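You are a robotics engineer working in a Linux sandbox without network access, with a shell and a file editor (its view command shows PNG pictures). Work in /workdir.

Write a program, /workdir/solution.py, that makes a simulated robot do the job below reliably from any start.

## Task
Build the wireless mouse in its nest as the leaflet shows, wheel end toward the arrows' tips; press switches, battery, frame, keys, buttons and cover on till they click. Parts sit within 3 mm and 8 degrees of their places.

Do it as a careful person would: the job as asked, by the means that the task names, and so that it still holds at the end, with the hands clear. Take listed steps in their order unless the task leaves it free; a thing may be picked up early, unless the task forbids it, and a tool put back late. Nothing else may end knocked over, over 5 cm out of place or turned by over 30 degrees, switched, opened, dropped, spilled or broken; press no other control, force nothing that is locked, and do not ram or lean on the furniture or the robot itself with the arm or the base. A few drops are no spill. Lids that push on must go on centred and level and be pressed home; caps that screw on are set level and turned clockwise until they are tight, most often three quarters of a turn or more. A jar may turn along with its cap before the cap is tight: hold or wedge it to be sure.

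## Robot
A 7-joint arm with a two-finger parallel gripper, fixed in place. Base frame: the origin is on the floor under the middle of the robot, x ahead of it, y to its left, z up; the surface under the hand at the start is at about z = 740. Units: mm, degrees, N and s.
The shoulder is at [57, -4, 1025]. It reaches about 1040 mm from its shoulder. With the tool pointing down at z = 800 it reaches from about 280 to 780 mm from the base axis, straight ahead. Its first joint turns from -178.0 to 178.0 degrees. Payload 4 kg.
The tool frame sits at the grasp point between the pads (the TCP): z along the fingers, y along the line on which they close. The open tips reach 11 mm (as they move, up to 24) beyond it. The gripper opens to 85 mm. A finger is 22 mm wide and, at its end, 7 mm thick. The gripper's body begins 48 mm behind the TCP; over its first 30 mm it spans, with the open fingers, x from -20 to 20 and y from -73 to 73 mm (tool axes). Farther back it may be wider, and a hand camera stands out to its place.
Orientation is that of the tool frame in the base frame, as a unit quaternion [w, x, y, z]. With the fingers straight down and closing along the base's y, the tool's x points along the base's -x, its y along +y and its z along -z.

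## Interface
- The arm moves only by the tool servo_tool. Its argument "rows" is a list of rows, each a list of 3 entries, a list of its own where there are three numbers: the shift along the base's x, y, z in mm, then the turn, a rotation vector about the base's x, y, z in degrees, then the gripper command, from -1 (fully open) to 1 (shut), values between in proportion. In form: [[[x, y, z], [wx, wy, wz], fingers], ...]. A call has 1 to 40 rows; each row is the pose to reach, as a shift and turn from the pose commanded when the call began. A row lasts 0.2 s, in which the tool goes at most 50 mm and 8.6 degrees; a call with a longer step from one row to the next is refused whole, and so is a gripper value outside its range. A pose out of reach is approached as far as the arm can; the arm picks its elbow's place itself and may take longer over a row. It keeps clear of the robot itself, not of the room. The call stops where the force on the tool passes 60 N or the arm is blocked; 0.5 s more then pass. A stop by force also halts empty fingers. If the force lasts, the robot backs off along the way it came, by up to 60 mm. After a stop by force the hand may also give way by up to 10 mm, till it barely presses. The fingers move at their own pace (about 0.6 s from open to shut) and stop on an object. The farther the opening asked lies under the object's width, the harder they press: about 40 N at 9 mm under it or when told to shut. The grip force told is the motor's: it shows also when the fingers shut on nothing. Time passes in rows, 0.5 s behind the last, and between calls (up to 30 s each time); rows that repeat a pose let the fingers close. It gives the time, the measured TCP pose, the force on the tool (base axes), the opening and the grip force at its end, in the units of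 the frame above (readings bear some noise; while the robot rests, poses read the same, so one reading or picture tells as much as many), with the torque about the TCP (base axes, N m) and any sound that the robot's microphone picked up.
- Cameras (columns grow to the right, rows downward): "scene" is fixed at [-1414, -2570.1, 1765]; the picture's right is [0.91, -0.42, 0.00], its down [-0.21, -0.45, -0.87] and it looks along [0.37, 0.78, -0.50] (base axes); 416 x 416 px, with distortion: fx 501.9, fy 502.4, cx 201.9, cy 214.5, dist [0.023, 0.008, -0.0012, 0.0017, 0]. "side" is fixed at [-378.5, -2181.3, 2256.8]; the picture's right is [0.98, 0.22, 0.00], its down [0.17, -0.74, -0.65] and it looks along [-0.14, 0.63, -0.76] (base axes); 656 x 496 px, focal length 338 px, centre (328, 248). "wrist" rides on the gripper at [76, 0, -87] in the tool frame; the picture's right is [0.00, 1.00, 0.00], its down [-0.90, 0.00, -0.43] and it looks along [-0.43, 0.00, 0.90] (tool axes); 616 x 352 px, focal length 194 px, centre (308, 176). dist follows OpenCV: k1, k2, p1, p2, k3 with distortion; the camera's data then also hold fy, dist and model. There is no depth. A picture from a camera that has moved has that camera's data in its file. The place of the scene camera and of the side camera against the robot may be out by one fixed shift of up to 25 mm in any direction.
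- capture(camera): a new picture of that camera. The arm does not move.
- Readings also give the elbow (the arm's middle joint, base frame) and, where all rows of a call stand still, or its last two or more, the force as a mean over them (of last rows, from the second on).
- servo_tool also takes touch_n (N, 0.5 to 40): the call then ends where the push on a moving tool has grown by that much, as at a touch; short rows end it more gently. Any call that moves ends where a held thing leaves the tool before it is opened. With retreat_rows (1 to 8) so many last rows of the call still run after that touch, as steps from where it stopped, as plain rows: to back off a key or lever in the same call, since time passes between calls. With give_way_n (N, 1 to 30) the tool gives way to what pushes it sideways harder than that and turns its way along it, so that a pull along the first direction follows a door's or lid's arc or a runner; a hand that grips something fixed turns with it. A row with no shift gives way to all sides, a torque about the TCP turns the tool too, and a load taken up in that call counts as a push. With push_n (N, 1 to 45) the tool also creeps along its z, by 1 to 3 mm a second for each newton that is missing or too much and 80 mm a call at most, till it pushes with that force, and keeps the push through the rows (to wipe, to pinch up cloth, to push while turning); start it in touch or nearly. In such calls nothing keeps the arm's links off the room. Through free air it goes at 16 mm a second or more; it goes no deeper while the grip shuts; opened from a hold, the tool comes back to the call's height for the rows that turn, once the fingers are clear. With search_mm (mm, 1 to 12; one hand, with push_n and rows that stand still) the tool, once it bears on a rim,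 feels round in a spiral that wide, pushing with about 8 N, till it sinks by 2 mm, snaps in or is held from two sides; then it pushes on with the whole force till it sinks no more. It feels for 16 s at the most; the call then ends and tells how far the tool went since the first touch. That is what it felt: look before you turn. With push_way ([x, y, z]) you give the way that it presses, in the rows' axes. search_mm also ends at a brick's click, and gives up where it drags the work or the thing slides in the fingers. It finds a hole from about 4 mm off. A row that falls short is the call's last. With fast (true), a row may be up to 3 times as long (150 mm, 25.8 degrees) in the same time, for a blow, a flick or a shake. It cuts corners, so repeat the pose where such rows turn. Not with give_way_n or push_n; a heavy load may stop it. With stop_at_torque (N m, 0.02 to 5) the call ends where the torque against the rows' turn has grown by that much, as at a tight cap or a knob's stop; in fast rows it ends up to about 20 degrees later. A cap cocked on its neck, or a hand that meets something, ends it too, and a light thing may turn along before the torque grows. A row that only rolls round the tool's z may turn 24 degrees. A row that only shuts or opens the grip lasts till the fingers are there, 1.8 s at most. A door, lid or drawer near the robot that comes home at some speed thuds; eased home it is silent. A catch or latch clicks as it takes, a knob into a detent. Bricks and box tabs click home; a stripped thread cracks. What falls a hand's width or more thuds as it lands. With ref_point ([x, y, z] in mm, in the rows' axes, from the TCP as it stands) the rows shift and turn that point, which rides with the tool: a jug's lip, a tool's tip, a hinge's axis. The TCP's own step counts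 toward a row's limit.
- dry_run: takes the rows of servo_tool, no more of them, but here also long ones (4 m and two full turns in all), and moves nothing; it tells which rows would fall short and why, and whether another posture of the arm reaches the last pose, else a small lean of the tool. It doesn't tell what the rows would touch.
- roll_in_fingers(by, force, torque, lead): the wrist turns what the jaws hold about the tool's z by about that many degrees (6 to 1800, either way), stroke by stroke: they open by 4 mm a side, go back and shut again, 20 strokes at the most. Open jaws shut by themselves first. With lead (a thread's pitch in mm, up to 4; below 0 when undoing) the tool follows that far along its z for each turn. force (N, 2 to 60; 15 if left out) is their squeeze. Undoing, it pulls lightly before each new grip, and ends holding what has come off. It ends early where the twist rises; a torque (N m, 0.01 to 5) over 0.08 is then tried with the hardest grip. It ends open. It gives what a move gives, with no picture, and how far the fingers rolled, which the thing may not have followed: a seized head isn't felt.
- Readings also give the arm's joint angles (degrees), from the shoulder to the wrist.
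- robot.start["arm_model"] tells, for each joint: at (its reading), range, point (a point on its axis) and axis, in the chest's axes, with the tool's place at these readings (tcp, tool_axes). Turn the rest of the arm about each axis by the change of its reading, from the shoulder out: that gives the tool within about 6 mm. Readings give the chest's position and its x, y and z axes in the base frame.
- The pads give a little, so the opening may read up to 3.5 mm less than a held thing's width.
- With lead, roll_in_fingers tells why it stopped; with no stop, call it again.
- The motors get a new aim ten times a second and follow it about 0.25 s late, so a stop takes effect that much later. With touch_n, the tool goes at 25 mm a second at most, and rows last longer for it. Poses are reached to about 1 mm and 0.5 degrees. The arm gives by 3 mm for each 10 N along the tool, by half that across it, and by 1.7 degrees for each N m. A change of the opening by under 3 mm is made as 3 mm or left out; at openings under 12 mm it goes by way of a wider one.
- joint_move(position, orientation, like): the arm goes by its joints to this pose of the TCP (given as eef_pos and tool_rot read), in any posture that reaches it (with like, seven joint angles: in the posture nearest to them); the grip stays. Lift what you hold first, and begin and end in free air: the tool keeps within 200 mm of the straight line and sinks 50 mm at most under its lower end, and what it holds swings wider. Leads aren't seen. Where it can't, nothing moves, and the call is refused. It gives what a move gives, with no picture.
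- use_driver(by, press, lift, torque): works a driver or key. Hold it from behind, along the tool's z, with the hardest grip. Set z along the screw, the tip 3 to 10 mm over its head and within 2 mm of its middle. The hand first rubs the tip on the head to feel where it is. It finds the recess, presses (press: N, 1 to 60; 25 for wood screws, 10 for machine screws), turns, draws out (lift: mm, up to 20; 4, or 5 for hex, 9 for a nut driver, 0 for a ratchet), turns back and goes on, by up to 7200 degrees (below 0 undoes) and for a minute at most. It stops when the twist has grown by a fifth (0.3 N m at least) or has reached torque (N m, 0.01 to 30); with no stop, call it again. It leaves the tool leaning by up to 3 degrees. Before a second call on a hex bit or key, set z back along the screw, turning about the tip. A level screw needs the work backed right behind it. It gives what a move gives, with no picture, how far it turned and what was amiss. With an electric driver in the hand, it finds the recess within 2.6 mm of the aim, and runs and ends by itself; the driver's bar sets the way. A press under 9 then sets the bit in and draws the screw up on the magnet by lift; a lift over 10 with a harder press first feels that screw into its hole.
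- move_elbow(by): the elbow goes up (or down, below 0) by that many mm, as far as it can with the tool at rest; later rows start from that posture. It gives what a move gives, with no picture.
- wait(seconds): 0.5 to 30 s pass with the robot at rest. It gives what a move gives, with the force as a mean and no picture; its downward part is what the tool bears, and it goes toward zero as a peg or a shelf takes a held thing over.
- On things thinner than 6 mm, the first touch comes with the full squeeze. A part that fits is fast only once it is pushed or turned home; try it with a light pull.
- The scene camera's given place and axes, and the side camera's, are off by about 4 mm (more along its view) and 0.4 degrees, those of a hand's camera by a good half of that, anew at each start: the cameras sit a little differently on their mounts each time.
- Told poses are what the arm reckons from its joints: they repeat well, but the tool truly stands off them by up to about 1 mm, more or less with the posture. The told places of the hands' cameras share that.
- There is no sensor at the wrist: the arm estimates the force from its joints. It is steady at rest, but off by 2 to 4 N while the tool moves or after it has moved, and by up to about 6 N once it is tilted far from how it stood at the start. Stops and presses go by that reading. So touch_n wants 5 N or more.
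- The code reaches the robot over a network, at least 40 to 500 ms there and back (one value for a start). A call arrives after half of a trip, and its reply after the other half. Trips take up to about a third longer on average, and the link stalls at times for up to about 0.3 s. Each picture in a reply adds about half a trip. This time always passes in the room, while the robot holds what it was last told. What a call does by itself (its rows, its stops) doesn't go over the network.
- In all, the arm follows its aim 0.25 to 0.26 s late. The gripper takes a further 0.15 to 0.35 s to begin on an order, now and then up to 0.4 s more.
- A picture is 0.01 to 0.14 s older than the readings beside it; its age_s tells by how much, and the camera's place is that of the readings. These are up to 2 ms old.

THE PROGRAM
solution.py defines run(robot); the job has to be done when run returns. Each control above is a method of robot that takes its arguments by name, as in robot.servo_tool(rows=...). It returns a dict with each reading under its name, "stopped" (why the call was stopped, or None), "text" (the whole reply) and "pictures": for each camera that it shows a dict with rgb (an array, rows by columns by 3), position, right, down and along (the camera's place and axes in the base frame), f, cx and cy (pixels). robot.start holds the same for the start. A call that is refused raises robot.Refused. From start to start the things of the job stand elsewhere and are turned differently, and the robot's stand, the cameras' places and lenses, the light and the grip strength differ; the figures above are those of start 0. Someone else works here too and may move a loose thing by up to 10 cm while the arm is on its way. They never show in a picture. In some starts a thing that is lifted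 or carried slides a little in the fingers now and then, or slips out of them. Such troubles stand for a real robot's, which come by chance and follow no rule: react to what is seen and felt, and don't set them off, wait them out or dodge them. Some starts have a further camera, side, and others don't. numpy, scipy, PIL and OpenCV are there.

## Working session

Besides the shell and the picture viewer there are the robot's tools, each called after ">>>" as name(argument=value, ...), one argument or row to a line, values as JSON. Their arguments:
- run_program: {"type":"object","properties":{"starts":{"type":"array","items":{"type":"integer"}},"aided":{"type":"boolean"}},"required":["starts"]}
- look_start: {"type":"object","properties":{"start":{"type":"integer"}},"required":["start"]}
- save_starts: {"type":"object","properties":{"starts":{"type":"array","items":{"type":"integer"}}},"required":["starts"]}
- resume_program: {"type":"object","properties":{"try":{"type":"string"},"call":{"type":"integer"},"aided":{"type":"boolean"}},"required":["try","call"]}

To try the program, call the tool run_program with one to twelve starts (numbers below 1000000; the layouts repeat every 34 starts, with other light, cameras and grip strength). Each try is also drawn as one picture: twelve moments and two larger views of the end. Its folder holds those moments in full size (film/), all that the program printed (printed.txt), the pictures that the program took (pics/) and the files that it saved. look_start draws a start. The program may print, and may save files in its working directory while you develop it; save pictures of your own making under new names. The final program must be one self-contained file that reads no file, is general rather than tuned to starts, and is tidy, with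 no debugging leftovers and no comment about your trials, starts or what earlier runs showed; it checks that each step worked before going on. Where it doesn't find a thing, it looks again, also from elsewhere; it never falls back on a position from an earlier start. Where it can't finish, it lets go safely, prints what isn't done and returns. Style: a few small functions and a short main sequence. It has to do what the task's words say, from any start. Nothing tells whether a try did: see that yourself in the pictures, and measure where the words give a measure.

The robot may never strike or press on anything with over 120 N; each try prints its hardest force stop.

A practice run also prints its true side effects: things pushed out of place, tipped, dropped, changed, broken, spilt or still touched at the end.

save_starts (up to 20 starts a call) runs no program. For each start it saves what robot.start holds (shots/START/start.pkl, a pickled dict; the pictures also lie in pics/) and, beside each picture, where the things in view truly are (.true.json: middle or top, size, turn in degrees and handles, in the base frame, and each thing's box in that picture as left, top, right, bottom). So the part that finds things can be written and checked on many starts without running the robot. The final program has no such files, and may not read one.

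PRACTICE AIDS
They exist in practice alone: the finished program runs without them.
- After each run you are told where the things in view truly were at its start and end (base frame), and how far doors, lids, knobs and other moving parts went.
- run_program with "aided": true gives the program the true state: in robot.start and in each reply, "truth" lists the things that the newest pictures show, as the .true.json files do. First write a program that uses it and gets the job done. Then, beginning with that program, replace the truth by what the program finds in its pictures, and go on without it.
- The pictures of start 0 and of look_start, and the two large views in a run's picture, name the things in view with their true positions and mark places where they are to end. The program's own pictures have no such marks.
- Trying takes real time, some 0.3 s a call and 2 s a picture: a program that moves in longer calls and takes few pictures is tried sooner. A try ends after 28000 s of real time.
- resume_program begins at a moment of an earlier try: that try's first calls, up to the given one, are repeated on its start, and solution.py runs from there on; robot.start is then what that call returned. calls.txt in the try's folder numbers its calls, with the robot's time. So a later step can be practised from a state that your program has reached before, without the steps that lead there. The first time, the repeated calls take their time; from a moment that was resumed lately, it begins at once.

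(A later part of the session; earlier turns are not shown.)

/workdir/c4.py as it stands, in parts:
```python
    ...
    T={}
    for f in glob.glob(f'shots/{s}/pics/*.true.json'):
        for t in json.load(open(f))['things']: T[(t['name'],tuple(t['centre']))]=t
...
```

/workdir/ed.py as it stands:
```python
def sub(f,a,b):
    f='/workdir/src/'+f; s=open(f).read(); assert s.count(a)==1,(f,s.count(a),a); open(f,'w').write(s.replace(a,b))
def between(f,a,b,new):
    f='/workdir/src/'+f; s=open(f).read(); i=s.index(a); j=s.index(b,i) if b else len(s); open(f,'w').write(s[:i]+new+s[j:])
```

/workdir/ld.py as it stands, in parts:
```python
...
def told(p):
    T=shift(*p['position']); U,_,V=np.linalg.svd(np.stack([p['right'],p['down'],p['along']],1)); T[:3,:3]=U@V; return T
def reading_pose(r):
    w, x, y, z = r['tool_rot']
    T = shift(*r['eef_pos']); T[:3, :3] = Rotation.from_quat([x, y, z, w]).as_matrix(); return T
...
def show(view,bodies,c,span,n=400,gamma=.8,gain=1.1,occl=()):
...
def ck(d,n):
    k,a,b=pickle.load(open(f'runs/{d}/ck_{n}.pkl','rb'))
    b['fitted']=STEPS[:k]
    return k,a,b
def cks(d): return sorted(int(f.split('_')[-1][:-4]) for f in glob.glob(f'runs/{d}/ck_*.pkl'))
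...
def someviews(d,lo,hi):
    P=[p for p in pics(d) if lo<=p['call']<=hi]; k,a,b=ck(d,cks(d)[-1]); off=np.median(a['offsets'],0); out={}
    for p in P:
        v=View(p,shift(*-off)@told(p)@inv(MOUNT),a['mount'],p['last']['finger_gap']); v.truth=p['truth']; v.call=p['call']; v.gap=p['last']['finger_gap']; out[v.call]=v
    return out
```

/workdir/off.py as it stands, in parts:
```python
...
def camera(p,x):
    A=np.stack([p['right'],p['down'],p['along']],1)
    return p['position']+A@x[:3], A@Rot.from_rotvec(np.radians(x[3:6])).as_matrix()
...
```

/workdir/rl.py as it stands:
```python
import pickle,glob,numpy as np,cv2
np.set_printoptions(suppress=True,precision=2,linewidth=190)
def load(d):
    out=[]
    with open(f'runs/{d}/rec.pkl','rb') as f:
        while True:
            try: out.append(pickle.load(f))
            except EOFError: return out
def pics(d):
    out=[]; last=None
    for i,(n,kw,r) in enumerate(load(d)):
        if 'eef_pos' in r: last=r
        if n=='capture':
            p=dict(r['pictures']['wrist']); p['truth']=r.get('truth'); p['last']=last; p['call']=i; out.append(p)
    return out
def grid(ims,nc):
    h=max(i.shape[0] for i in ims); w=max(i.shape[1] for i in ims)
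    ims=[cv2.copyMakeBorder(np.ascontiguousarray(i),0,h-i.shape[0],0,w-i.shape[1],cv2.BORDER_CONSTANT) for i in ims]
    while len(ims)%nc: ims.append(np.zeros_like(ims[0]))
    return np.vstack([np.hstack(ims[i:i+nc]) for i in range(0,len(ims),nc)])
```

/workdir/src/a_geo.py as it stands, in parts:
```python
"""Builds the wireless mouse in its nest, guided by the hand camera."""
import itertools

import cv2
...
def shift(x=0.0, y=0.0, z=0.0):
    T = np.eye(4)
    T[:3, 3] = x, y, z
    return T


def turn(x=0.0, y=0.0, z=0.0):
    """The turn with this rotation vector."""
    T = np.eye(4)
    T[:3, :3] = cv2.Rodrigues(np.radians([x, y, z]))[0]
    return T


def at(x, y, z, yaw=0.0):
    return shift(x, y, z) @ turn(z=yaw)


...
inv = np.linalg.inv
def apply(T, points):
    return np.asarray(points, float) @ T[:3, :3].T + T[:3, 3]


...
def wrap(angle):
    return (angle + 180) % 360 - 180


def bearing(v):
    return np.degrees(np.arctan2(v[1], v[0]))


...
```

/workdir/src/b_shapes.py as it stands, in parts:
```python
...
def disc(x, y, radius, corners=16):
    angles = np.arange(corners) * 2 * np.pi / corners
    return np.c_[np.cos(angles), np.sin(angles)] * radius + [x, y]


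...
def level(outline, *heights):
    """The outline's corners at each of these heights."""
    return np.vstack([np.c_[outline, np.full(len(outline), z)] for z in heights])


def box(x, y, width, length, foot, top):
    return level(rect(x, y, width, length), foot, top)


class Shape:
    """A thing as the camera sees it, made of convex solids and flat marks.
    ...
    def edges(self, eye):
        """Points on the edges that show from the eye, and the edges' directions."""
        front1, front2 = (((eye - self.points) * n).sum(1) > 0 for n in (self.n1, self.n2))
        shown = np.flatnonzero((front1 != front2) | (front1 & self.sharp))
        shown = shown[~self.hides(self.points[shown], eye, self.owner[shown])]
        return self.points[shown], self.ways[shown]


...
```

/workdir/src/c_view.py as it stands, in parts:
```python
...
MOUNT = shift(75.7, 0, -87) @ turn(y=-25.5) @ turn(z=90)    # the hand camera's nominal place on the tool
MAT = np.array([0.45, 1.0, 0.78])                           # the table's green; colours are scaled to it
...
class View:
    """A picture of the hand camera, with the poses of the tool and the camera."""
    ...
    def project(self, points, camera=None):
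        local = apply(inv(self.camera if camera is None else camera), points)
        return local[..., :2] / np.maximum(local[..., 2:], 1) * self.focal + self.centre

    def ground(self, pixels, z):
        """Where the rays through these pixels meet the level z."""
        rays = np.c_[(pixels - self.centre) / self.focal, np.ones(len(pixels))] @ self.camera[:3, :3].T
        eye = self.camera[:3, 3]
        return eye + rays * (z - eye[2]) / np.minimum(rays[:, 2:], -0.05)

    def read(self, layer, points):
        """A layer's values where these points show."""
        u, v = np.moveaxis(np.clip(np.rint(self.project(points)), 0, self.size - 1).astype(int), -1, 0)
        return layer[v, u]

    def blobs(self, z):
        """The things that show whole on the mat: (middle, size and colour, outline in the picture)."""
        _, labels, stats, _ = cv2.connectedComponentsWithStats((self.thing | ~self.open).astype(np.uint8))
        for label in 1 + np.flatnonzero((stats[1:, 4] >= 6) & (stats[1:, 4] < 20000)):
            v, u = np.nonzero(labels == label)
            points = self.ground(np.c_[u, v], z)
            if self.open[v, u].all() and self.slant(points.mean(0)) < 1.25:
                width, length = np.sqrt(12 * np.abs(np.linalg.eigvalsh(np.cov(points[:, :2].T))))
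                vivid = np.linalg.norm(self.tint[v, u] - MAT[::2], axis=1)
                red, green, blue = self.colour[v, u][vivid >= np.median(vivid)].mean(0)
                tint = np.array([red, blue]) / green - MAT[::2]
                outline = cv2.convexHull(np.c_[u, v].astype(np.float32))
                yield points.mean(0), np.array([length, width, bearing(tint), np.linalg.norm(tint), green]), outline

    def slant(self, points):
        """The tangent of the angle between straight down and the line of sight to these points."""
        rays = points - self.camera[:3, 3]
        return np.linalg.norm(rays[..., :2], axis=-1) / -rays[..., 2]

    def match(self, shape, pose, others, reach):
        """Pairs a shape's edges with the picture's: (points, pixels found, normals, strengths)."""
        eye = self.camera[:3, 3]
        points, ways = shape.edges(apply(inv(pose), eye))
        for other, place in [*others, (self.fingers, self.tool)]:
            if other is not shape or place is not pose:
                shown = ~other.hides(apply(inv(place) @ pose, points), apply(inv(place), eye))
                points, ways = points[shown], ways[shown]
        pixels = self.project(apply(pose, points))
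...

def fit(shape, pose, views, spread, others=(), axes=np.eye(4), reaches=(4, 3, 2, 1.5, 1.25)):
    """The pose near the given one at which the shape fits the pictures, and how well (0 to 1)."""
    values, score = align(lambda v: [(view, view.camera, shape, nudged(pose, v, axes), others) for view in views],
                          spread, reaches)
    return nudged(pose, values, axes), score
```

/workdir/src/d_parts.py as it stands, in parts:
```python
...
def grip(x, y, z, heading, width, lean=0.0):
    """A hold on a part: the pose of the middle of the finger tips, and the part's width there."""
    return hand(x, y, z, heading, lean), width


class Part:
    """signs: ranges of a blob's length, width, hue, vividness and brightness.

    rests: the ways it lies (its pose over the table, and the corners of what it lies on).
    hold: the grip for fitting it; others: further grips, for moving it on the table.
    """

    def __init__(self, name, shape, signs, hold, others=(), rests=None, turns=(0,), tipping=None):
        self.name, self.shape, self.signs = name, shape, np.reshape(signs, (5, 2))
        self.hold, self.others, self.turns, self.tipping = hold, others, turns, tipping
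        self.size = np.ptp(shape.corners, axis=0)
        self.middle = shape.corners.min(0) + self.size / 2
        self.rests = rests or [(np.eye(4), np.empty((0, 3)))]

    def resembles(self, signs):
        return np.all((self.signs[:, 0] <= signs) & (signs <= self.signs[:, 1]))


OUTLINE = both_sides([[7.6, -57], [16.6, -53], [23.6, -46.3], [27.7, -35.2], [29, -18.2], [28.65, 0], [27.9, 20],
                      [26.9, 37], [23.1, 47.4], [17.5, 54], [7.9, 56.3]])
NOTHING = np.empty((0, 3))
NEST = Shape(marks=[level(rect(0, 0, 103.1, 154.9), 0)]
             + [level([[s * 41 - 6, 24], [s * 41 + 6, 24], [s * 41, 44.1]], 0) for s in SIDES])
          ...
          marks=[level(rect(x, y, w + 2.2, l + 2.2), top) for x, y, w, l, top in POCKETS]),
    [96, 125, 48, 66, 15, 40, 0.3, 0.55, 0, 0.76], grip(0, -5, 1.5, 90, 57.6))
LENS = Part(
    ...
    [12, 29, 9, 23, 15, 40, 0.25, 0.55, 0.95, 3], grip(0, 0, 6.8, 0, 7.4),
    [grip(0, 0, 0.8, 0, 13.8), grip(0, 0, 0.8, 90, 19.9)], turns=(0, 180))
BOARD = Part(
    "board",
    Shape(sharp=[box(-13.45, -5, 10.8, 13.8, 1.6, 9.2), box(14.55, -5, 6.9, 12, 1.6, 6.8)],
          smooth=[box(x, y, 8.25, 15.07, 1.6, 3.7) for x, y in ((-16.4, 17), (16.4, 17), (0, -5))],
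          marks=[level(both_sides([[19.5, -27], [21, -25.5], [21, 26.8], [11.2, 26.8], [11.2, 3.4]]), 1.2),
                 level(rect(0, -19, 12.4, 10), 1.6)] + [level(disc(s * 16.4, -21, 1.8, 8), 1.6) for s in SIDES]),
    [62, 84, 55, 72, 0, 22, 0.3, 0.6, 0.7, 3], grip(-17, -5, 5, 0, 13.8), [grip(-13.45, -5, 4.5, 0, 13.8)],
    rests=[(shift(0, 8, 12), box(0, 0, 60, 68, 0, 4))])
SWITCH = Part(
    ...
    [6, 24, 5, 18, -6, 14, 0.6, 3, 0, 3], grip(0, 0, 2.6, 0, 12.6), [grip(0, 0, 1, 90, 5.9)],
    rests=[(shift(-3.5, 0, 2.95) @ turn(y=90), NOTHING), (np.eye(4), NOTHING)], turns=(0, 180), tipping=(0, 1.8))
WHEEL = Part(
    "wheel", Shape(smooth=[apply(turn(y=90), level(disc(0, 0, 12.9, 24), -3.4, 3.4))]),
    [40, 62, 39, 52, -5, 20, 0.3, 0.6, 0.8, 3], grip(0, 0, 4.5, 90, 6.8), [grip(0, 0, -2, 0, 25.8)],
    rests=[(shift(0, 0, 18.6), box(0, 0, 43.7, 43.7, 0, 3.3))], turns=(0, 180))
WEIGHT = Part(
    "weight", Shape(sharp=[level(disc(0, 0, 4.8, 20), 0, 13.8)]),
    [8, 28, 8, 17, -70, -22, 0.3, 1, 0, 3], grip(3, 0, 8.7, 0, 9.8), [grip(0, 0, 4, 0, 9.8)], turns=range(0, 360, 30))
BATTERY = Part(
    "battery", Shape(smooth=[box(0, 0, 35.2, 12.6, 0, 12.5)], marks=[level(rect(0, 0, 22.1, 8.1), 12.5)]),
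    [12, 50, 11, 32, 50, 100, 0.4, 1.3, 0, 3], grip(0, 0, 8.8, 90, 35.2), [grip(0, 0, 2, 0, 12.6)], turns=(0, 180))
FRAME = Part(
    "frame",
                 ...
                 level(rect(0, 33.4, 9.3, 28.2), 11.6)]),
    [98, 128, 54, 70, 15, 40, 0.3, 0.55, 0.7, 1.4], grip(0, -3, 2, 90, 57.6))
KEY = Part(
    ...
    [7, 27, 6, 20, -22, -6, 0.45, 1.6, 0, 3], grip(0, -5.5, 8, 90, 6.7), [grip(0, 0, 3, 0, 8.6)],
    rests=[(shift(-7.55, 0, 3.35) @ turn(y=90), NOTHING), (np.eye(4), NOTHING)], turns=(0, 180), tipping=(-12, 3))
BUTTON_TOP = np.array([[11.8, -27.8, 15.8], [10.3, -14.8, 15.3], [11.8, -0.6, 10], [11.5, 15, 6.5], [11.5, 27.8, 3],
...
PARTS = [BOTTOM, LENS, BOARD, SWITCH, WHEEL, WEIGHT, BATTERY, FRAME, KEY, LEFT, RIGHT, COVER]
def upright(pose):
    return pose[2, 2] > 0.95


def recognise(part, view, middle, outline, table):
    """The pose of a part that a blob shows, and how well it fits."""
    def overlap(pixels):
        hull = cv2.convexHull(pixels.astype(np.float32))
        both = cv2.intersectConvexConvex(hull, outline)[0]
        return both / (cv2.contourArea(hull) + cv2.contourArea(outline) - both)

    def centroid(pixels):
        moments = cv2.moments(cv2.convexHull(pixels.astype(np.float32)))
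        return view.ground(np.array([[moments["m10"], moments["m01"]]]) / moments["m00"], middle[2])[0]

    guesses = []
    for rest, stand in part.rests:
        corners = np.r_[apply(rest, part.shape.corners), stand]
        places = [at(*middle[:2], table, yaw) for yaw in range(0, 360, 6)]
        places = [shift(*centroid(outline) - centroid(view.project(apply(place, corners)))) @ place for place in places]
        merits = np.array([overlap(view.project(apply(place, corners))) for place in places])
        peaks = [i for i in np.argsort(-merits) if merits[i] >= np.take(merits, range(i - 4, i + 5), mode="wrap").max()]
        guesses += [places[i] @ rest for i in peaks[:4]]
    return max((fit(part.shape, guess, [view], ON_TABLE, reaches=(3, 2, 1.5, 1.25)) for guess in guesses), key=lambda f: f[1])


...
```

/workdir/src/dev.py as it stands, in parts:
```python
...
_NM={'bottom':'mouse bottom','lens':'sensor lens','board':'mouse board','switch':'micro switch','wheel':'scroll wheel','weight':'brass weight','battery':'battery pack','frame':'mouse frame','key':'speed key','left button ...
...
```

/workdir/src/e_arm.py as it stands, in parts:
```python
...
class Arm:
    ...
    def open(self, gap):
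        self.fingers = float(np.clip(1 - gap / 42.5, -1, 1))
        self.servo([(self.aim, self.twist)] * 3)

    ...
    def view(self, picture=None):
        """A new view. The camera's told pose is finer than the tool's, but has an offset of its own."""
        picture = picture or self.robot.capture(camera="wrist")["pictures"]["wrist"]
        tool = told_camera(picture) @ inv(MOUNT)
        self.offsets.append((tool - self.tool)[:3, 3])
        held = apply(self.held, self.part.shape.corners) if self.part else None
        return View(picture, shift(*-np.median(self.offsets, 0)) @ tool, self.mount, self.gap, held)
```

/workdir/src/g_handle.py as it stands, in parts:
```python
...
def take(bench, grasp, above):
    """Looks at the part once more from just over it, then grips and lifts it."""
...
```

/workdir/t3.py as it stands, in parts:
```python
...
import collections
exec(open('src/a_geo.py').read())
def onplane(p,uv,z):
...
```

```bash
cd /workdir; python - <<'E'
from rl import *
L=load('026_start0'); last=None
for i,(n,kw,r) in enumerate(L):
    if 'joint angles' in r and i>712:
        j=np.array(r['joint angles'])
        if last is None or np.abs(j-last).max()>12: print(i,n[:5],r['eef_pos'],j,len(kw.get('rows',[])),r['elbow']); last=j
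import glob
for d in sorted(glob.glob('runs/02[36]*')):
    J=np.array([r['joint angles'] for n,kw,r in load(d[5:]) if 'joint angles' in r]); print(d,J.min(0),J.max(0))
E
ls shots/0 shots/0/pics | head -20; python -c "
import json;t=json.load(open('/workdir/shots/0/pics/000_scene.true.json'));print(type(t),len(t)); print(t if isinstance(t,dict) and len(str(t))<600 else str(t)[:600])"
```

```text
713 servo [535.3, -262.9, 868.0] [-91.5  70.6 -56.9 130.7  20.2 -36.5  56.2] 5 [42.0, -394.9, 1168.9]
714 joint [508.9, -248.7, 870.3] [-20.8  37.4  13.5  88.1  -9.8  55.4   8.3] 0 [298.0, -96.0, 1358.0]
718 servo [547.1, -263.6, 797.8] [-27.   47.8   2.9  81.7  -2.8  50.7  36.5] 9 [334.9, -145.9, 1307.0]
724 servo [581.0, 30.7, 826.0] [ 6.3 41.9  5.  88.2 -4.3 50.1  0.8] 11 [340.0, 25.2, 1338.1]
739 servo [278.9, -139.4, 801.2] [-115.5   67.2  -57.5  126.6   16.3   36.9  104.7] 14 [-114.1, -344.9, 1192.9]
741 servo [623.0, -195.9, 813.2] [-14.2  51.5  10.1  70.2  -9.   59.2   6. ] 16 [378.8, -86.0, 1286.1]
744 servo [674.9, -209.2, 785.6] [-12.6  61.   15.9  55.3 -15.2  65.7 -18.2] 8 [418.7, -86.0, 1227.0]
750 servo [608.5, 47.1, 813.6] [ 20.4  48.   28.   82.9 -25.   55.2 -75.7] 11 [357.0, 104.0, 1304.0]
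767 servo [414.8, -120.0, 816.0] [-78.1  69.7 -86.  145.2 113.6  62.1 -80. ] 22 [130.0, -386.0, 1177.0]
runs/023_start1 [ -47.5  -42.3  -47.8   41.8  -48.6  -78.3 -105.7] [119.8  69.5  78.7 135.3  43.7  95.7 149.5]
runs/023_start2 [  -9.2  -43.2  -53.8   30.5  -52.8  -69.3 -154.4] [124.3  72.6  85.7 130.8  52.8  88.  149.9]
runs/023_start6 [-41.8   6.  -48.   68.7 -19.3  26.6 -78.7] [ 38.   59.2  24.2 127.5  43.8  82.1 143.3]
runs/023_start9 [ -87.9    5.9  -48.    42.8  -62.8  -67.3 -152.9] [ 62.9  74.3  39.7 136.1  48.2  79.5 145.4]
runs/026_start0 [-115.5    5.8  -90.3   30.9  -48.4  -65.4 -142.2] [ 68.1  89.2  51.8 145.2 113.6  85.2 139.2]
runs/026_start10 [ -87.6    6.   -30.9   30.6  -44.5  -63.2 -152.5] [ 66.6  72.4  42.6 133.4  45.   82.6  88.7]
runs/026_start3 [ -21.1    5.9  -53.1   27.5  -46.3  -83.6 -157. ] [ 99.5  86.6  48.9 131.7  54.4  81.9 159.4]
runs/026_start4 [ -19.2    6.   -53.4   25.  -159.   -68.5  -98.5] [160.8 112.9  89.1 134.6  49.2  81.9 150.8]
runs/026_start7 [ -45.7    5.9  -96.9   27.6  -46.5  -58.3 -127. ] [ 96.1  73.2  48.8 132.8  48.2  95.1 166.9]
runs/026_start8 [ -19.     6.   -50.6   23.8  -49.8  -83.1 -128.5] [106.6  84.3  49.8 133.5  49.7  83.2 153.2]
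shots/0:
pics
start.pkl

shots/0/pics:
000_scene.json
000_scene.png
000_scene.true.json
000_side.json
000_side.png
000_side.true.json
000_wrist.json
000_wrist.png
000_wrist.true.json
<class 'dict'> 2
{'time_s': 0.0, 'things': [{'name': 'mouse bottom', 'centre': [510.0, 145.0, 749.0], 'size': [58.0, 114.0, 18.0], 'yaw': 113.0, 'tilt': 0, 'foot_top_z': [740.0, 758.0], 'box': [281, 102, 296, 108]}, {'name': 'sensor lens', 'centre': [459.0, 3.0, 746.0], 'size': [20.0, 14.0, 13.0], 'yaw': -115.0, 'tilt': 0, 'foot_top_z': [740.0, 753.0]}, {'name': 'mouse board', 'centre': [547.0, 258.0, 757.0], 'size': [42.0, 54.0, 9.0], 'yaw': -62.0, 'tilt': 0, 'foot_top_z': [752.0, 761.0]}, {'name': 'brass weight', 'centre': [296.0, -267.0, 747.0], 'size': [10.0, 10.0, 14.0], 'yaw': -128.0, 'tilt': 0, 'foot_to
```

```bash
cd /workdir; python - <<'E'
from ld import *
L=load('026_start0'); m=L[0][2]['arm_model']
print({k:m[k] for k in m})
for i in (739,766,767,768): 
    n,kw,r=L[i]; T=reading_pose(r); w=apply(T,[0,0,-309.5]); print(i,r['joint angles'],T[:3,3],T[:3,2],np.linalg.norm(w-[60,0,1025]),r['text'].split('\n')[-1][:300])
print(L[767][1]['rows'][14],L[767][1]['rows'][-1])
E
```

```text
{'at': [-38.0, 25.76, -81.76, 91.34, 25.54, 85.16, 134.82], 'range': [[-175.0, 175.0], [-126.0, 126.0], [-175.0, 175.0], [2.0, 145.0], [-175.0, 175.0], [-117.0, 117.0], [-175.0, 175.0]], 'point': [[60.0, 0.0, -128.4], [56.7, -4.2, 0.0], [124.8, -65.5, 189.5], [192.9, -117.6, 381.7], [335.5, 33.9, 367.1], [409.8, 108.8, 358.2], [409.8, 109.1, 190.8]], 'axis': [[0.0, 0.0, 1.0], [0.6157, 0.788, 0.0], [-0.3424, 0.2675, -0.9007], [-0.6141, 0.6617, 0.43], [-0.7028, -0.7065, 0.0834], [-0.7089, 0.7053, 0.0005], [-0.0004, -0.0011, 1.0]], 'slides': [False, False, False, False, False, False, False], 'tcp': [409.8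, 109.3, 48.7], 'tool_axes': [[-1.0, 0.0005, -0.0004], [0.0005, 1.0, 0.0011], [0.0004, 0.0011, -1.0]]}
739 [-115.5, 67.2, -57.5, 126.6, 16.3, 36.9, 104.7] [ 278.9 -139.4  801.2] [ 0.47  0.61 -0.64] 336.3667765359095 chest axes: [[1.0, 0.0, 0.0], [0.0, 1.0, 0.0], [0.0, 0.0, 1.0]]Traceback (most recent call last):
  File "<stdin>", line 5, in <module>
  File "/workdir/ld.py", line 7, in reading_pose
    w, x, y, z = r['tool_rot']
                 ~^^^^^^^^^^^^
KeyError: 'tool_rot'
```

```bash
cd /workdir; python - <<'E'
import re,glob,numpy as np
for d in sorted(glob.glob('runs/02[36]*')):
    cur='';out=[]
    for l in open(d+'/out.txt'):
        if l.startswith('=='): cur=l.split()[1]
        m=re.search(r'held \[([^\]]*)\].*T\[([^\]]*)\] y\S+ t(\d+)',l)
        if m:
            T=np.array(m.group(2).split(),float); t=int(m.group(3)); h=np.array(m.group(1).split(),float)
            if abs(T[2])>1.5 or t not in (0,1,2,10,11,21,22,23,89,90,91) or abs(h[0])>1.2: out.append('%s h%.1f dz%.1f t%d'%(cur,h[0],T[2],t))
    F=[r['grasp_force'] for n,kw,r in __import__('rl').load(d[5:]) if r.get('grasp_force')]
    print(d,'force',max(F),out)
E
```

```text
runs/023_start1 force 36.5 ['lens h0.0 dz-1.1 t5', 'lens h-0.1 dz-0.5 t4']
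runs/023_start2 force 35.7 ['lens h-0.3 dz-0.4 t4', 'lens h0.1 dz-0.2 t4', 'weight h-0.4 dz-0.2 t3', 'weight h0.5 dz0.4 t3', 'key h-1.2 dz-0.9 t90', 'key h-0.1 dz-0.4 t9']
runs/023_start6 force 37.5 ['bottom h-1.9 dz-0.4 t0', 'lens h-0.1 dz-2.0 t5', 'lens h-0.0 dz-0.9 t4']
runs/023_start9 force 26.5 ['bottom h0.1 dz1.7 t0', 'lens h-0.3 dz-0.7 t4', 'lens h0.1 dz-0.4 t4', 'switch h-0.4 dz-1.0 t4', 'switch h-0.0 dz-1.0 t4', 'key h-1.3 dz-0.4 t90']
runs/026_start0 force 40.4 ['switch h-0.8 dz-1.6 t90', 'switch h-0.0 dz-1.6 t22', 'key h-0.3 dz-3.2 t92', 'key h0.3 dz-1.4 t92', 'key h-0.8 dz-2.3 t92', 'key h-0.3 dz-2.0 t91', 'key h-0.6 dz-2.3 t91']
runs/026_start10 force 44.7 ['lens h-0.1 dz-0.4 t5', 'lens h-0.2 dz-0.2 t5', 'frame h0.2 dz8.2 t15', 'frame h0.0 dz7.7 t15', 'frame h0.1 dz4.1 t0']
runs/026_start3 force 33.4 ['lens h-0.2 dz-0.1 t5', 'lens h-0.1 dz-0.7 t4', 'switch h-1.5 dz-1.2 t90', 'switch h0.0 dz-1.9 t22', 'switch h-1.3 dz-1.7 t91', 'switch h0.0 dz-2.2 t22']
runs/026_start4 force 35.8 ['lens h-0.1 dz-0.2 t5', 'lens h0.0 dz-0.5 t5', 'lens h-0.6 dz-1.2 t5', 'lens h-0.1 dz-0.4 t5', 'key h0.0 dz-1.8 t90', 'key h-0.4 dz-0.4 t3']
runs/026_start7 force 33.6 ['lens h-0.5 dz-0.6 t7', 'lens h0.1 dz-0.7 t6', 'key h-0.1 dz0.2 t9', 'key h-0.4 dz-2.0 t89']
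runs/026_start8 force 27.5 ['lens h0.1 dz-0.8 t5', 'lens h-0.0 dz-0.1 t4', 'key h0.6 dz0.4 t8', 'key h0.1 dz-0.6 t3']
```

```bash
cd /workdir; awk '/frame call/{p=1} p' runs/026_start10/out.txt | cut -c1-170 | head -5; awk '/frame call/{p=1} p' runs/023_start1/out.txt | cut -c1-170 | head -12; python - <<'E'
from ld import *
L=load('026_start10')
for i in range(369,374):
    n,kw,r=L[i]
    if 'eef_pos' in r: print(i,r['clock'],r['eef_pos'],r['wrist_force'],r['moment'],r['finger_gap'],r['grasp_force'],r['stopped'])
V=someviews('026_start10',366,376); print(list(V))
ims=[cv2.resize(v.rgb[...,::-1].astype(np.uint8)[20:300,130:490],None,fx=1.2,fy=1.2) for v in list(V.values())[1:4]]
cv2.imwrite('v/a.png',grid(ims,3))
E
```

```text
== frame call 365
  examine frame [109.92  60.22  30.68   0.39   0.94] {'frame': 0.74} [ 619.64 -301.75  740.32] -177.74 T[-0.4  0.6  0. ] y0 t0 z[740.0, 755.0]
  grasp skew 0 play 12 crowd 0 [634.37 -59.64  -0.  ]
  grip t 721.4 57.6 57.6 [-0.07  0.01 -0.05] hover 0.67 [-0.08  0.09 -0.25]
  held [ 0.22  0.11 -0.02] [-0.02 -0.41  0.11] 0.3 57.6 z 762.5 T[-0.  -1.2  8.2] y-1 t15 z[740.0, 785.0]
== frame call 436
  examine frame [107.65  60.01   0.8    0.97   0.98] {'frame': 0.82} [ 386.74 -107.01  740.1 ] -48.57 T[ 0.5 -0.2 -0.2] y0 t0 z[740.0, 755.0]
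  grasp skew 0 play 12 crowd 0 [342.21  60.    -0.  ]
  grip 57.7 57.6 [-0.18  0.1  -0.07] hover 0.71 [-0.32 -0.18 -0.19]
    servo [] [ 0.07 -0.3   0.33] stopped in row 5: the held thing left the too [-0.6, 1.2, -1.2] 46.3 
  TROUBLE 444 stopped in row 5: the held thing left the tool; the commanded pose is now the measured one
  examine frame [109.87  60.39   0.83   0.99   1.  ] {'frame': 0.83} [ 381.03 -111.96  740.1 ] -47.08 T[-0.2 -0.2 -0.2] y-0 t0 z[740.0, 755.0]
  grasp skew 0 play 12 crowd 0 [338.51  62.6   -0.  ]
  grip 57.7 57.6 [ 0.13 -0.05 -0.24] hover 0.65 [-0.03 -0.19 -0.46]
  held [-0.21  0.06  0.04] [-0.03 -0.19 -0.23] 0.67 57.7 z 762.71 T[ 0.5 -0.5  0.4] y-0 t0 z[762.0, 778.0]
  held [-0.05 -0.07  0.04] [ 0.02 -0.04  0.07] 0.62 57.7 z 794.49 T[ 0.4 -0.2  0.2] y-0 t0 z[794.0, 810.0]
  base bottom [-0.01  0.1   0.  ] 0.2 0.77 in nest [-0.47  1.47  0.  ] -0.37
369 716.1 [619.5, -298.5, 787.1] [0.5, -0.3, 0.6] [-0.01, 0.01, -0.04] 69.6 0.0 None
371 719.6 [619.3, -299.0, 762.0] [0.1, -0.6, 1.1] [0.08, 0.02, -0.04] 69.6 0.1 None
372 721.4 [619.5, -298.9, 762.0] [-0.2, -1.3, 0.6] [0.08, 0.03, -0.1] 57.6 43.8 None
373 723.1 [619.8, -299.2, 784.0] [-1.1, -0.7, 0.2] [0.07, -0.04, -0.14] 57.6 43.6 None
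[367, 370, 374, 376]
```

View /workdir/v/a.png

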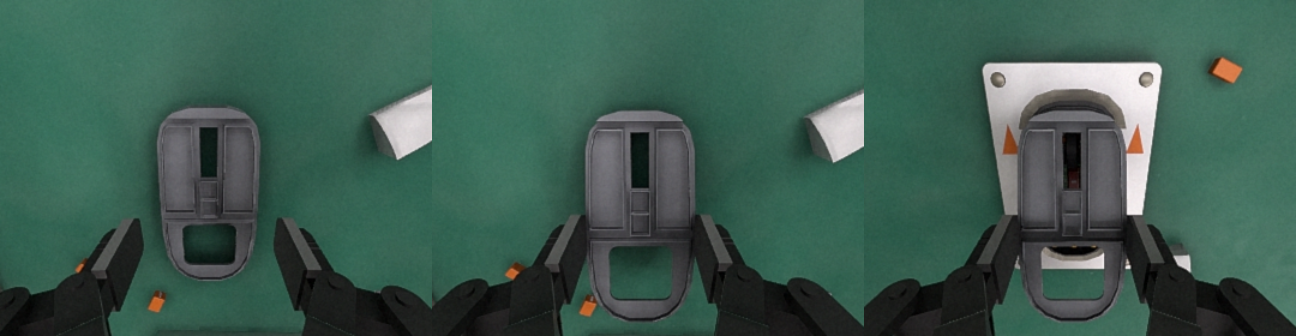

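```bash
cd /workdir; cat > c11.py <<'E'
from ld import *
from ld import _NM
import json
d='026_start0'; V=someviews(d,362,376); print(list(V)); L=list(V.values())
print([t for t in L[0].truth if 'scroll' in t['name']])
P=at(620,216,753,17-90)
ims=[]
for v in L[:3]:
    p,s=fit(WHEEL.shape,P,[v],[3,3,1,.01,.01,8]); print(p[:3,3],s); ims.append(show(v,[(WHEEL.shape,p)],p[:3,3],50,400,gamma=.6))
cv2.imwrite('v/a.png',grid(ims,3))
for s in range(34):
    T=[]
    for f in glob.glob(f'shots/{s}/pics/*.true.json'):
        for t in json.load(open(f))['things']:
            if not any(t['centre']==u['centre'] for u in T): T.append(t)
    lf=[t for t in T if t['name']=='mouse leaflet']
    out=[]
    for t in T:
        c=np.array(t['centre'])-[60,0,0]; r=np.hypot(*c[:2])
        if t['name'] in _NM.values() and r>705:
            q=apply(inv(at(*lf[0]['centre'],lf[0]['yaw'])),t['centre']) if lf else [0,0]
            out.append('%s r%.0f tw%.0f (%.0f,%.0f)'%(t['name'].replace('mouse ','').split()[-1][:5],r,(t['yaw']-bearing(c)+90)%180-90,q[0],q[1]))
    print(s,len([t for t in T if t['name'] in _NM.values()]),'; '.join(out))
E
python c11.py
```

```text
[365, 367, 370, 374]
[{'name': 'scroll wheel', 'centre': [620.0, 216.0, 753.0], 'size': [26.0, 26.0, 18.0], 'yaw': 21.0, 'tilt': 90, 'foot_top_z': [737.0, 768.0]}]
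[620.16 216.18 753.1 ] 0.6776149947480137
[620. 216. 753.] 0.0
[619.35 216.56 752.94] 0.7317648501369949
0 11 pack r754 tw17 (0,0)
1 10 
2 13 weigh r757 tw62 (0,0); key r726 tw-72 (0,0)
3 13 pack r804 tw-83 (414,-138); butto r883 tw13 (270,-5)
4 9 lens r731 tw34 (0,0)
5 15 
6 10 
7 10 butto r753 tw19 (0,0)
8 7 board r715 tw51 (0,0); pack r725 tw-45 (0,0); frame r771 tw22 (0,0)
9 16 
10 9 
11 11 butto r751 tw-60 (0,0)
12 10 board r726 tw51 (0,0); cover r762 tw-14 (0,0)
13 9 butto r714 tw82 (0,0)
14 10 
15 14 
16 13 
17 12 
18 11 weigh r767 tw-11 (0,0); frame r742 tw-83 (0,0); key r816 tw-57 (0,0); butto r711 tw-67 (0,0); cover r735 tw-60 (0,0)
19 16 board r763 tw80 (0,0); switc r724 tw53 (0,0)
20 12 
21 16 weigh r712 tw-54 (0,0); butto r749 tw82 (0,0)
22 9 switc r708 tw45 (0,0); switc r775 tw55 (0,0); pack r746 tw62 (0,0)
23 7 botto r792 tw25 (0,0)
24 12 wheel r710 tw10 (0,0)
25 14 lens r735 tw59 (0,0); switc r823 tw44 (0,0); butto r740 tw-70 (0,0)
26 12 lens r888 tw47 (0,0); wheel r763 tw-3 (0,0); switc r849 tw37 (0,0)
27 10 botto r741 tw-62 (0,0); butto r722 tw-33 (0,0)
28 8 lens r835 tw88 (0,0)
29 9 butto r808 tw-32 (0,0)
30 12 board r729 tw62 (0,0)
31 10 butto r870 tw48 (0,0)
32 12 
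33 13 pack r789 tw-54 (0,0)
```

View /workdir/v/a.png

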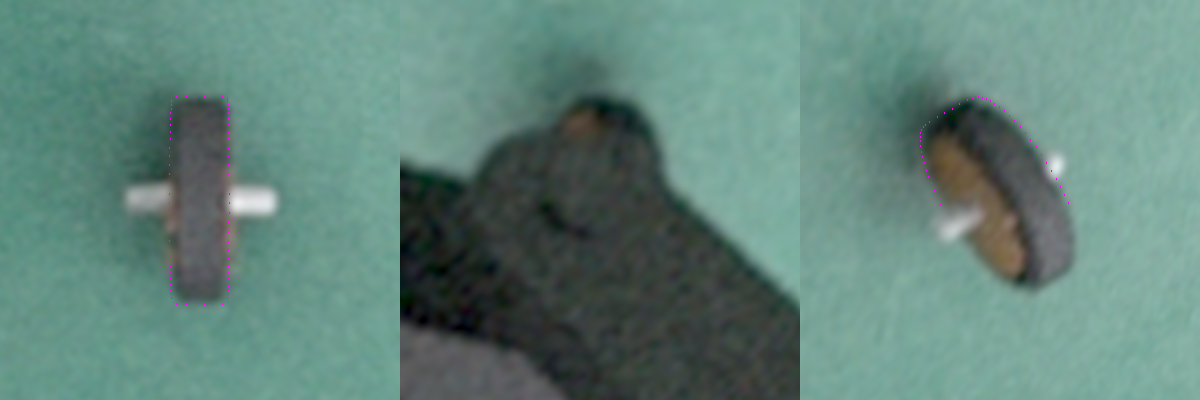

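```bash
cd /workdir; cat > c12.py <<'E'
from ld import *
d='026_start8'; V=someviews(d,98,106); print(list(V)); v=list(V.values())[0]
P=at(320,552,740.3,-90)
p,s=fit(BOARD.shape,P,[v],[3,3,1,.01,.01,8]); print(p[:3,3],s)
ims=[show(v,[(BOARD.shape,p)],p[:3,3],90,400,gamma=.8)]
for m,sg,o in v.blobs(746): 
    if np.linalg.norm(m-p[:3,3])<50: print(m,sg)
v.rgb=np.dstack([v.thing*255.]*3).astype(np.float32); ims.append(show(v,[],p[:3,3],90,400))
V=someviews('026_start0',362,376); v=list(V.values())[0]
for v in V.values():
  for m,sg,o in v.blobs(746): 
    if np.linalg.norm(m-[620,216,746])<25: print('wheel',m,sg)
cv2.imwrite('v/a.png',grid(ims,2))
E
python c12.py
```

```text
[102, 104, 106]
[319.58 552.34 740.48] 0.679101360139551
[342.71 570.36 746.  ] [9.22 5.37 8.8  0.21 0.97]
[314.66 565.4  746.  ] [15.05 13.49 21.45  0.4   1.45]
[305.45 549.05 746.  ] [ 44.22  25.61 -18.05   0.19   1.25]
[311.04 552.94 746.  ] [  7.06   3.09 -48.53   0.19   1.02]
[324.24 535.56 746.  ] [  4.06   2.83 -98.87   0.18   0.95]
wheel [619.2  215.59 746.  ] [21.86 13.58 19.8   0.43  0.62]
wheel [631.48 221.97 746.  ] [ 3.4   1.93 14.59  0.18  0.76]
```

View /workdir/v/a.png

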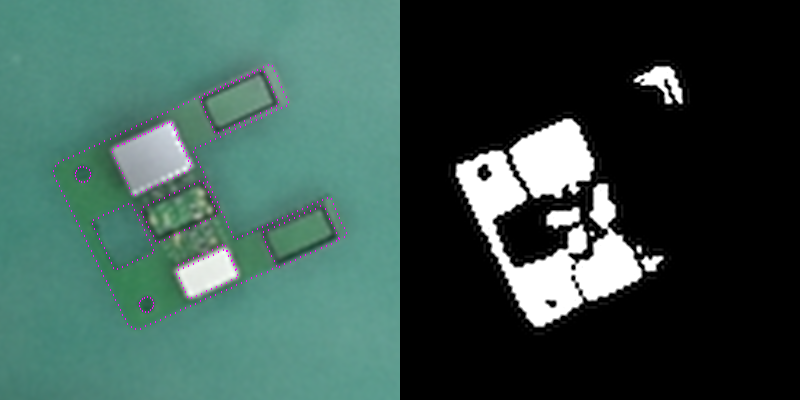

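```bash
cd /workdir; python - <<'E'
from ed import *
between('d_parts.py','class Part:','OUTLINE =','''class Part:
    """signs: ranges of its blob's length, width, hue, vividness and brightness on the table.

    hold: the grip for fitting it; others: further grips, for moving it on the table.
    stand: its height on the stand that it comes on; falls: the turns by which it may lie other than upright.
    turns: the turns about z after which it is the same; steep: extra lean for standing it up, if it is slim.
    """

    def __init__(self, name, shape, signs, hold, others, stand=None, falls=(), turns=(0,), steep=0):
        self.name, self.shape, self.signs = name, shape, np.reshape(signs, (5, 2))
        self.hold, self.others, self.turns, self.steep = hold, others, turns, steep
        self.size = np.ptp(shape.corners, axis=0)
        self.middle = shape.corners.min(0) + self.size / 2
        self.rests = [shift(z=stand)] if stand else []
        for fall in (turn(*angles) for angles in [(), *falls]):
            self.rests.append(shift(*-apply(fall, self.middle)[:2], -apply(fall, shape.corners)[:, 2].min()) @ fall)

    def resembles(self, signs, first=0):
        return np.all(((self.signs[:, 0] <= signs) & (signs <= self.signs[:, 1]))[first:])


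''')
sub('d_parts.py','NOTHING = np.empty((0, 3))\n','')
sub('d_parts.py','grip(0, -5, 1.5, 90, 57.6))','grip(0, -5, 1.5, 90, 57.6), [grip(0, 33.3, 9, 0, 7.4)])')
sub('d_parts.py','grip(0, 0, 0.8, 90, 19.9)], turns=(0, 180))','grip(0, 0, 0.8, 90, 19.9)], falls=[(110,), (0, 120), (180,)], turns=(0, 180))')
sub('d_parts.py''','''[grip(-13.45, -5, 4.5, 0, 13.8)],
    rests=[(shift(0, 8, 12), box(0, 0, 60, 68, 0, 4))])''','''
    [grip(-13.45, -5, 4.5, 0, 13.8), grip(-13.45, -8, 4.5, 90, 10.8)], stand=12)''')
sub('d_parts.py','''    rests=[(shift(-3.5, 0, 2.95) @ turn(y=90), NOTHING), (np.eye(4), NOTHING)], turns=(0, 180), tipping=(0, 1.8))''','''    falls=[(0, 90), (90,)], turns=(0, 180))''')
sub('d_parts.py','''Shape(smooth=[apply(turn(y=90), level(disc(0, 0, 12.9, 24), -3.4, 3.4))]),''','''Shape(smooth=[apply(turn(y=90), level(disc(0, 0, radius, 24), -half, half)) for radius, half in ((12.9, 3.4), (1.5, 9))]),''')
sub('d_parts.py','''    rests=[(shift(0, 0, 18.6), box(0, 0, 43.7, 43.7, 0, 3.3))], turns=(0, 180))''','''    stand=18.6, falls=[(0, 64)], turns=(0, 180), steep=12)''')
sub('d_parts.py','''[grip(0, 0, 4, 0, 9.8)], turns=range(0, 360, 30))''','''[grip(0, 0, 4, 0, 9.8)],
    falls=[(0, 90)], turns=range(0, 360, 30), steep=12)''')
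sub('d_parts.py','''[grip(0, 0, 2, 0, 12.6)], turns=(0, 180))''','''[grip(0, 0, 2, 0, 12.6)],
    falls=[(90,), (180,), (0, 90)], turns=(0, 180))''')
sub('d_parts.py','grip(0, -3, 2, 90, 57.6))','grip(0, -3, 2, 90, 57.6), [grip(0, -50.2, 2, 0, 13.6)])')
sub('d_parts.py','''    rests=[(shift(-7.55, 0, 3.35) @ turn(y=90), NOTHING), (np.eye(4), NOTHING)], turns=(0, 180), tipping=(-12, 3))''','''    falls=[(0, 90), (90,)], turns=(0, 180), steep=12)''')
between('d_parts.py','def recognise(',None,'''def search(part, view, point, radius, others=()):
    """Tries the part in each of its rests all about a point of a level top; gives the best pose, and how well it fits."""
    grid = np.stack(np.meshgrid(*[np.arange(-radius, radius + 0.1, 1.5)] * 2, [0]), -1).reshape(-1, 1, 3)
    grid = grid[np.linalg.norm(grid[:, 0], axis=1) <= radius]
    guesses = []
    for rest in part.rests:
        poses = [at(*point, yaw) @ rest for yaw in np.linspace(0, 360, int(1.3 * part.size.max()) + 12, endpoint=False)]
        merits = np.array([view.agreement(part.shape, pose, grid) for pose in poses])
        best = merits.max(1)
        peaks = [k for k in np.argsort(-best) if best[k] >= np.take(best, [k - 1, k + 1], mode="wrap").max()]
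        guesses += [shift(*grid[merits[k].argmax(), 0]) @ poses[k] for k in peaks[:4]]
    return max((fit(part.shape, guess, [view], ON_TABLE, others) for guess in guesses), key=lambda found: found[1])


ON_TABLE = [3, 3, 0.01, 0.01, 0.01, 8]
''')
sub('c_view.py','reaches=(4, 3, 2, 1.5, 1.25)):','reaches=(3, 2, 1.5, 1.25)):')
sub('c_view.py','''    def match(self, shape''','''    @functools.cached_property
    def edginess(self):
        """How much of an edge there is at each pixel, for eight directions of the edge."""
        down, right = np.gradient(cv2.GaussianBlur(self.rgb, (0, 0), 0.8), axis=(0, 1))
        angles = np.arange(8) * np.pi / 8
        rise = np.array([np.linalg.norm(down * np.cos(a) - right * np.sin(a), axis=2) for a in angles], np.float32)
        rise = np.maximum(rise - 1.3 * np.roll(rise, 4, 0) - 1, 0) * self.open
        return rise / (rise + 5)

    def agreement(self, shape, pose, shifts):
        """How well the shape's edges lie on the picture's, in this pose moved by each of the shifts."""
        points, ways = shape.edges(apply(inv(pose), self.camera[:3, 3]))
        points, ahead = (apply(pose, p[::len(p) // 70 + 1]) for p in (points, points + ways))
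        direction = np.rint(bearing((self.project(ahead) - self.project(points)).T) / 22.5).astype(int) % 8
        u, v = self.pixels(points + shifts)
        return self.edginess[direction, v, u].mean(1)

    def match(self, shape''')
sub('c_view.py','''    def read(self, layer, points):
        """A layer's values where these points show."""
        u, v = np.moveaxis(np.clip(np.rint(self.project(points)), 0, self.size - 1).astype(int), -1, 0)
        return layer[v, u]
''','''    def pixels(self, points):
        return np.moveaxis(np.clip(np.rint(self.project(points)), 0, self.size - 1).astype(int), -1, 0)

    def read(self, layer, points):
        """A layer's values where these points show."""
        u, v = self.pixels(points)
        return layer[v, u]
''')
between('c_view.py','    def blobs(','    def slant(','''    def signs(self, u, v, z):
        """The length and width of a patch of pixels at the level z, and its hue, vividness and brightness."""
        width, length = np.sqrt(12 * np.abs(np.linalg.eigvalsh(np.cov(self.ground(np.c_[u, v], z)[:, :2].T))))
        vivid = np.linalg.norm(self.tint[v, u] - MAT[::2], axis=1)
        red, green, blue = self.colour[v, u][vivid >= np.median(vivid)].mean(0)
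        tint = np.array([red, blue]) / green - MAT[::2]
        return np.array([length, width, bearing(tint), np.linalg.norm(tint), green])

    def blobs(self, z):
        """The middles and signs of the things that show whole on the mat."""
        _, labels, stats, _ = cv2.connectedComponentsWithStats((self.thing | ~self.open).astype(np.uint8))
        for label in 1 + np.flatnonzero((stats[1:, 4] >= 6) & (stats[1:, 4] < 20000)):
            v, u = np.nonzero(labels == label)
            middle = self.ground(np.c_[u, v], z).mean(0)
            if self.open[v, u].all() and self.slant(middle) < 1.25:
                yield middle, self.signs(u, v, z)

''')
sub('a_geo.py','import itertools\n','import functools\nimport itertools\n')
E
sed -i 's/, reaches=(3, 2, 1.5, 1.25))/)/' src/g_handle.py src/h_fit.py
cat > c13.py <<'E'
from ld import *
from ld import _NM
import time,collections
res=collections.defaultdict(list); byname={v:k for k,v in _NM.items()}
for d in sys.argv[1:]:
    V=someviews(d,42,2000); V=[v for v in V.values() if v.truth and 885<v.camera[2,3]<925 and v.gap>20]; k,a,b=ck(d,cks(d)[-1]); seen=set()
    for v in V:
        for m,s in v.blobs(b['table']+6):
            if v.slant(m)>0.45: continue
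            t=min(v.truth,key=lambda t:np.linalg.norm(np.array(t['centre'][:2])-m[:2])+(0 if t['name'] in byname else 12))
            if t['name'] not in byname or np.linalg.norm(np.array(t['centre'][:2])-m[:2])>14 or (t['name'],*t['centre']) in seen: continue
            seen.add((t['name'],*t['centre'])); part=next(p for p in PARTS if p.name==byname[t['name']])
            t0=time.time(); pose,sc=search(part,v,np.r_[m[:2],b['table']],13); c=apply(pose,part.middle); e=c-t['centre']
            tilt=np.degrees(np.arccos(pose[2,2].clip(-1,1))); top=apply(pose,part.shape.corners)[:,2].max()
            bad=np.abs(e).max()>1.5 or (abs(tilt-t['tilt'])>10 and part is not WHEEL) or (abs(top-t['foot_top_z'][1])>1.2 and part is not WHEEL) or (len(part.turns)==1 and abs(wrap(bearing(pose[:,0])-t['yaw']))>4)
            res[part.name].append((sc,time.time()-t0))
            if bad or sc<0.4: print(d,v.call,part.name,'%.2f'%sc,e,'tilt',round(tilt),t['tilt'],round(top,1),t['foot_top_z'],round(wrap(bearing(pose[:,0])-t['yaw'])),s)
for k,v in res.items(): v=np.array(v); print(k,len(v),np.percentile(v[:,0],[0,50,100]),'%.2fs'%v[:,1].mean())
E
python c13.py 026_start0 026_start3 026_start4 026_start7 026_start8 026_start10 023_start1 023_start9
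```

```text
bash:  4999 Killed                     python c13.py 026_start0 026_start3 026_start4 026_start7 026_start8 026_start10 023_start1 023_start9
```

```bash
cd /workdir; cat >> ld.py <<'E'
def iterviews(d,pred=lambda p:True):
    k,a,b=ck(d,cks(d)[-1]); off=np.median(a['offsets'],0); last=None
    with open(f'runs/{d}/rec.pkl','rb') as f:
        i=-1
        while True:
            try: n,kw,r=pickle.load(f)
            except EOFError: return
            i+=1
            if 'eef_pos' in r: last=r
            if n=='capture' and last:
                p=dict(r['pictures']['wrist']); p['call']=i; p['gap']=last['finger_gap']
                if pred(p):
                    v=View(p,shift(*-off)@told(p)@inv(MOUNT),a['mount'],last['finger_gap']); v.truth=r.get('truth'); v.call=i; v.gap=last['finger_gap']; yield v
E
sed -i "s/^    V=someviews(d,42,2000).*gap>20\];/    V=iterviews(d,lambda p:p['call']>42 and 885<p['position'][2]<925 and p['gap']>20);/" c13.py
python c13.py 026_start0 026_start3 026_start4 026_start7 026_start8 026_start10 023_start1 023_start9
```

```text
026_start0 350 wheel 0.69 [-0.44 -0.03 -5.06] tilt 0 90 765.8 [743.0, 773.0] -90 [45.37 44.78 12.02  0.44  1.54]
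026_start0 485 battery 0.79 [-0.37 -0.53  0.34] tilt 90 0 752.6 [740.0, 753.0] 0 [38.89 15.97 79.3   0.65  0.88]
026_start0 509 board 0.43 [-2.34 -0.08 -5.76] tilt 0 0 761.2 [758.0, 767.0] 1 [  3.17   1.23 -95.8    0.18   0.45]
026_start0 515 lens 0.57 [ -7.09  -0.78 -13.35] tilt 110 0 754.3 [752.0, 765.0] 1 [  8.3    6.1  -96.87   0.18   0.83]
026_start4 66 lens 0.87 [0.07 0.73 0.62] tilt 180 0 752.9 [740.0, 753.0] 0 [19.89 14.08 27.84  0.34  1.4 ]
026_start4 173 switch 0.76 [ 0.66 -0.64  0.87] tilt 0 90 747.4 [740.0, 746.0] 64 [14.01  9.49  3.14  1.65  0.61]
026_start4 341 lens 0.66 [ 10.08  -6.11 -12.38] tilt 180 0 752.9 [752.0, 765.0] -91 [   3.42    2.4  -104.91    0.23    0.42]
026_start7 44 bottom 0.59 [ 1.81 -0.5   0.32] tilt 0 0 758.3 [740.0, 758.0] -1 [107.07  54.85  27.45   0.42   0.48]
026_start7 67 lens 0.83 [ 1.62 -0.91  0.56] tilt 0 0 752.8 [740.0, 753.0] 0 [20.67 14.56 26.56  0.39  1.44]
026_start7 86 lens 0.81 [ 1.53 -0.54  0.56] tilt 180 0 752.8 [740.0, 753.0] -1 [19.97 14.07 29.22  0.35  1.34]
026_start7 271 wheel 0.72 [ 1.22 -0.95 -4.78] tilt 0 90 766.1 [743.0, 773.0] 90 [44.4  44.16 13.31  0.4   1.3 ]
026_start7 358 lens 0.66 [ 18.27 -10.39 -12.44] tilt 180 0 752.8 [752.0, 765.0] -89 [   2.74    1.99 -100.79    0.18    0.73]
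026_start8 62 switch 0.59 [-0.39  0.16  0.74] tilt 0 90 747.2 [740.0, 746.0] -11 [14.46  9.46  6.26  1.12  0.86]
023_start1 413 battery 0.69 [ 0.7  -1.46  0.35] tilt 180 90 752.6 [740.0, 753.0] 0 [38.63 15.55 84.77  0.85  0.89]
023_start9 250 wheel 0.62 [-0.81 -0.63 -4.79] tilt 0 90 766.1 [743.0, 773.0] -90 [44.64 44.61 12.63  0.38  1.35]
023_start9 293 lens 0.44 [  1.06  -1.05 -12.44] tilt 180 0 752.8 [752.0, 765.0] 178 [   2.81    1.49 -106.45    0.21    0.47]
023_start9 330 weight 0.44 [ 1.57 -0.55  0.21] tilt 0 0 754.1 [740.0, 754.0] -23 [ 10.49  10.24 -10.8    0.35   1.63]
023_start9 371 battery 0.88 [-0.02 -0.47  0.61] tilt 90 0 752.9 [740.0, 753.0] 0 [38.63 15.78 81.2   0.65  0.86]
023_start9 391 lens 0.54 [  7.23 -19.41 -12.44] tilt 180 0 752.8 [752.0, 765.0] -88 [  3.39   1.44 -92.31   0.17   0.79]
bottom 8 [0.46 0.58 0.74] 0.68s
switch 52 [0.55 0.75 0.92] 0.27s
lens 14 [0.44 0.71 0.87] 0.38s
board 10 [0.43 0.72 0.81] 0.64s
weight 26 [0.44 0.55 0.75] 0.19s
wheel 9 [0.62 0.72 0.78] 0.42s
battery 12 [0.61 0.74 0.88] 0.49s
frame 10 [0.67 0.73 0.83] 0.54s
key 36 [0.57 0.74 0.95] 0.25s
left button 9 [0.69 0.82 0.94] 0.29s
right button 7 [0.59 0.88 0.93] 0.28s
cover 5 [0.85 0.9  0.92] 0.27s
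```

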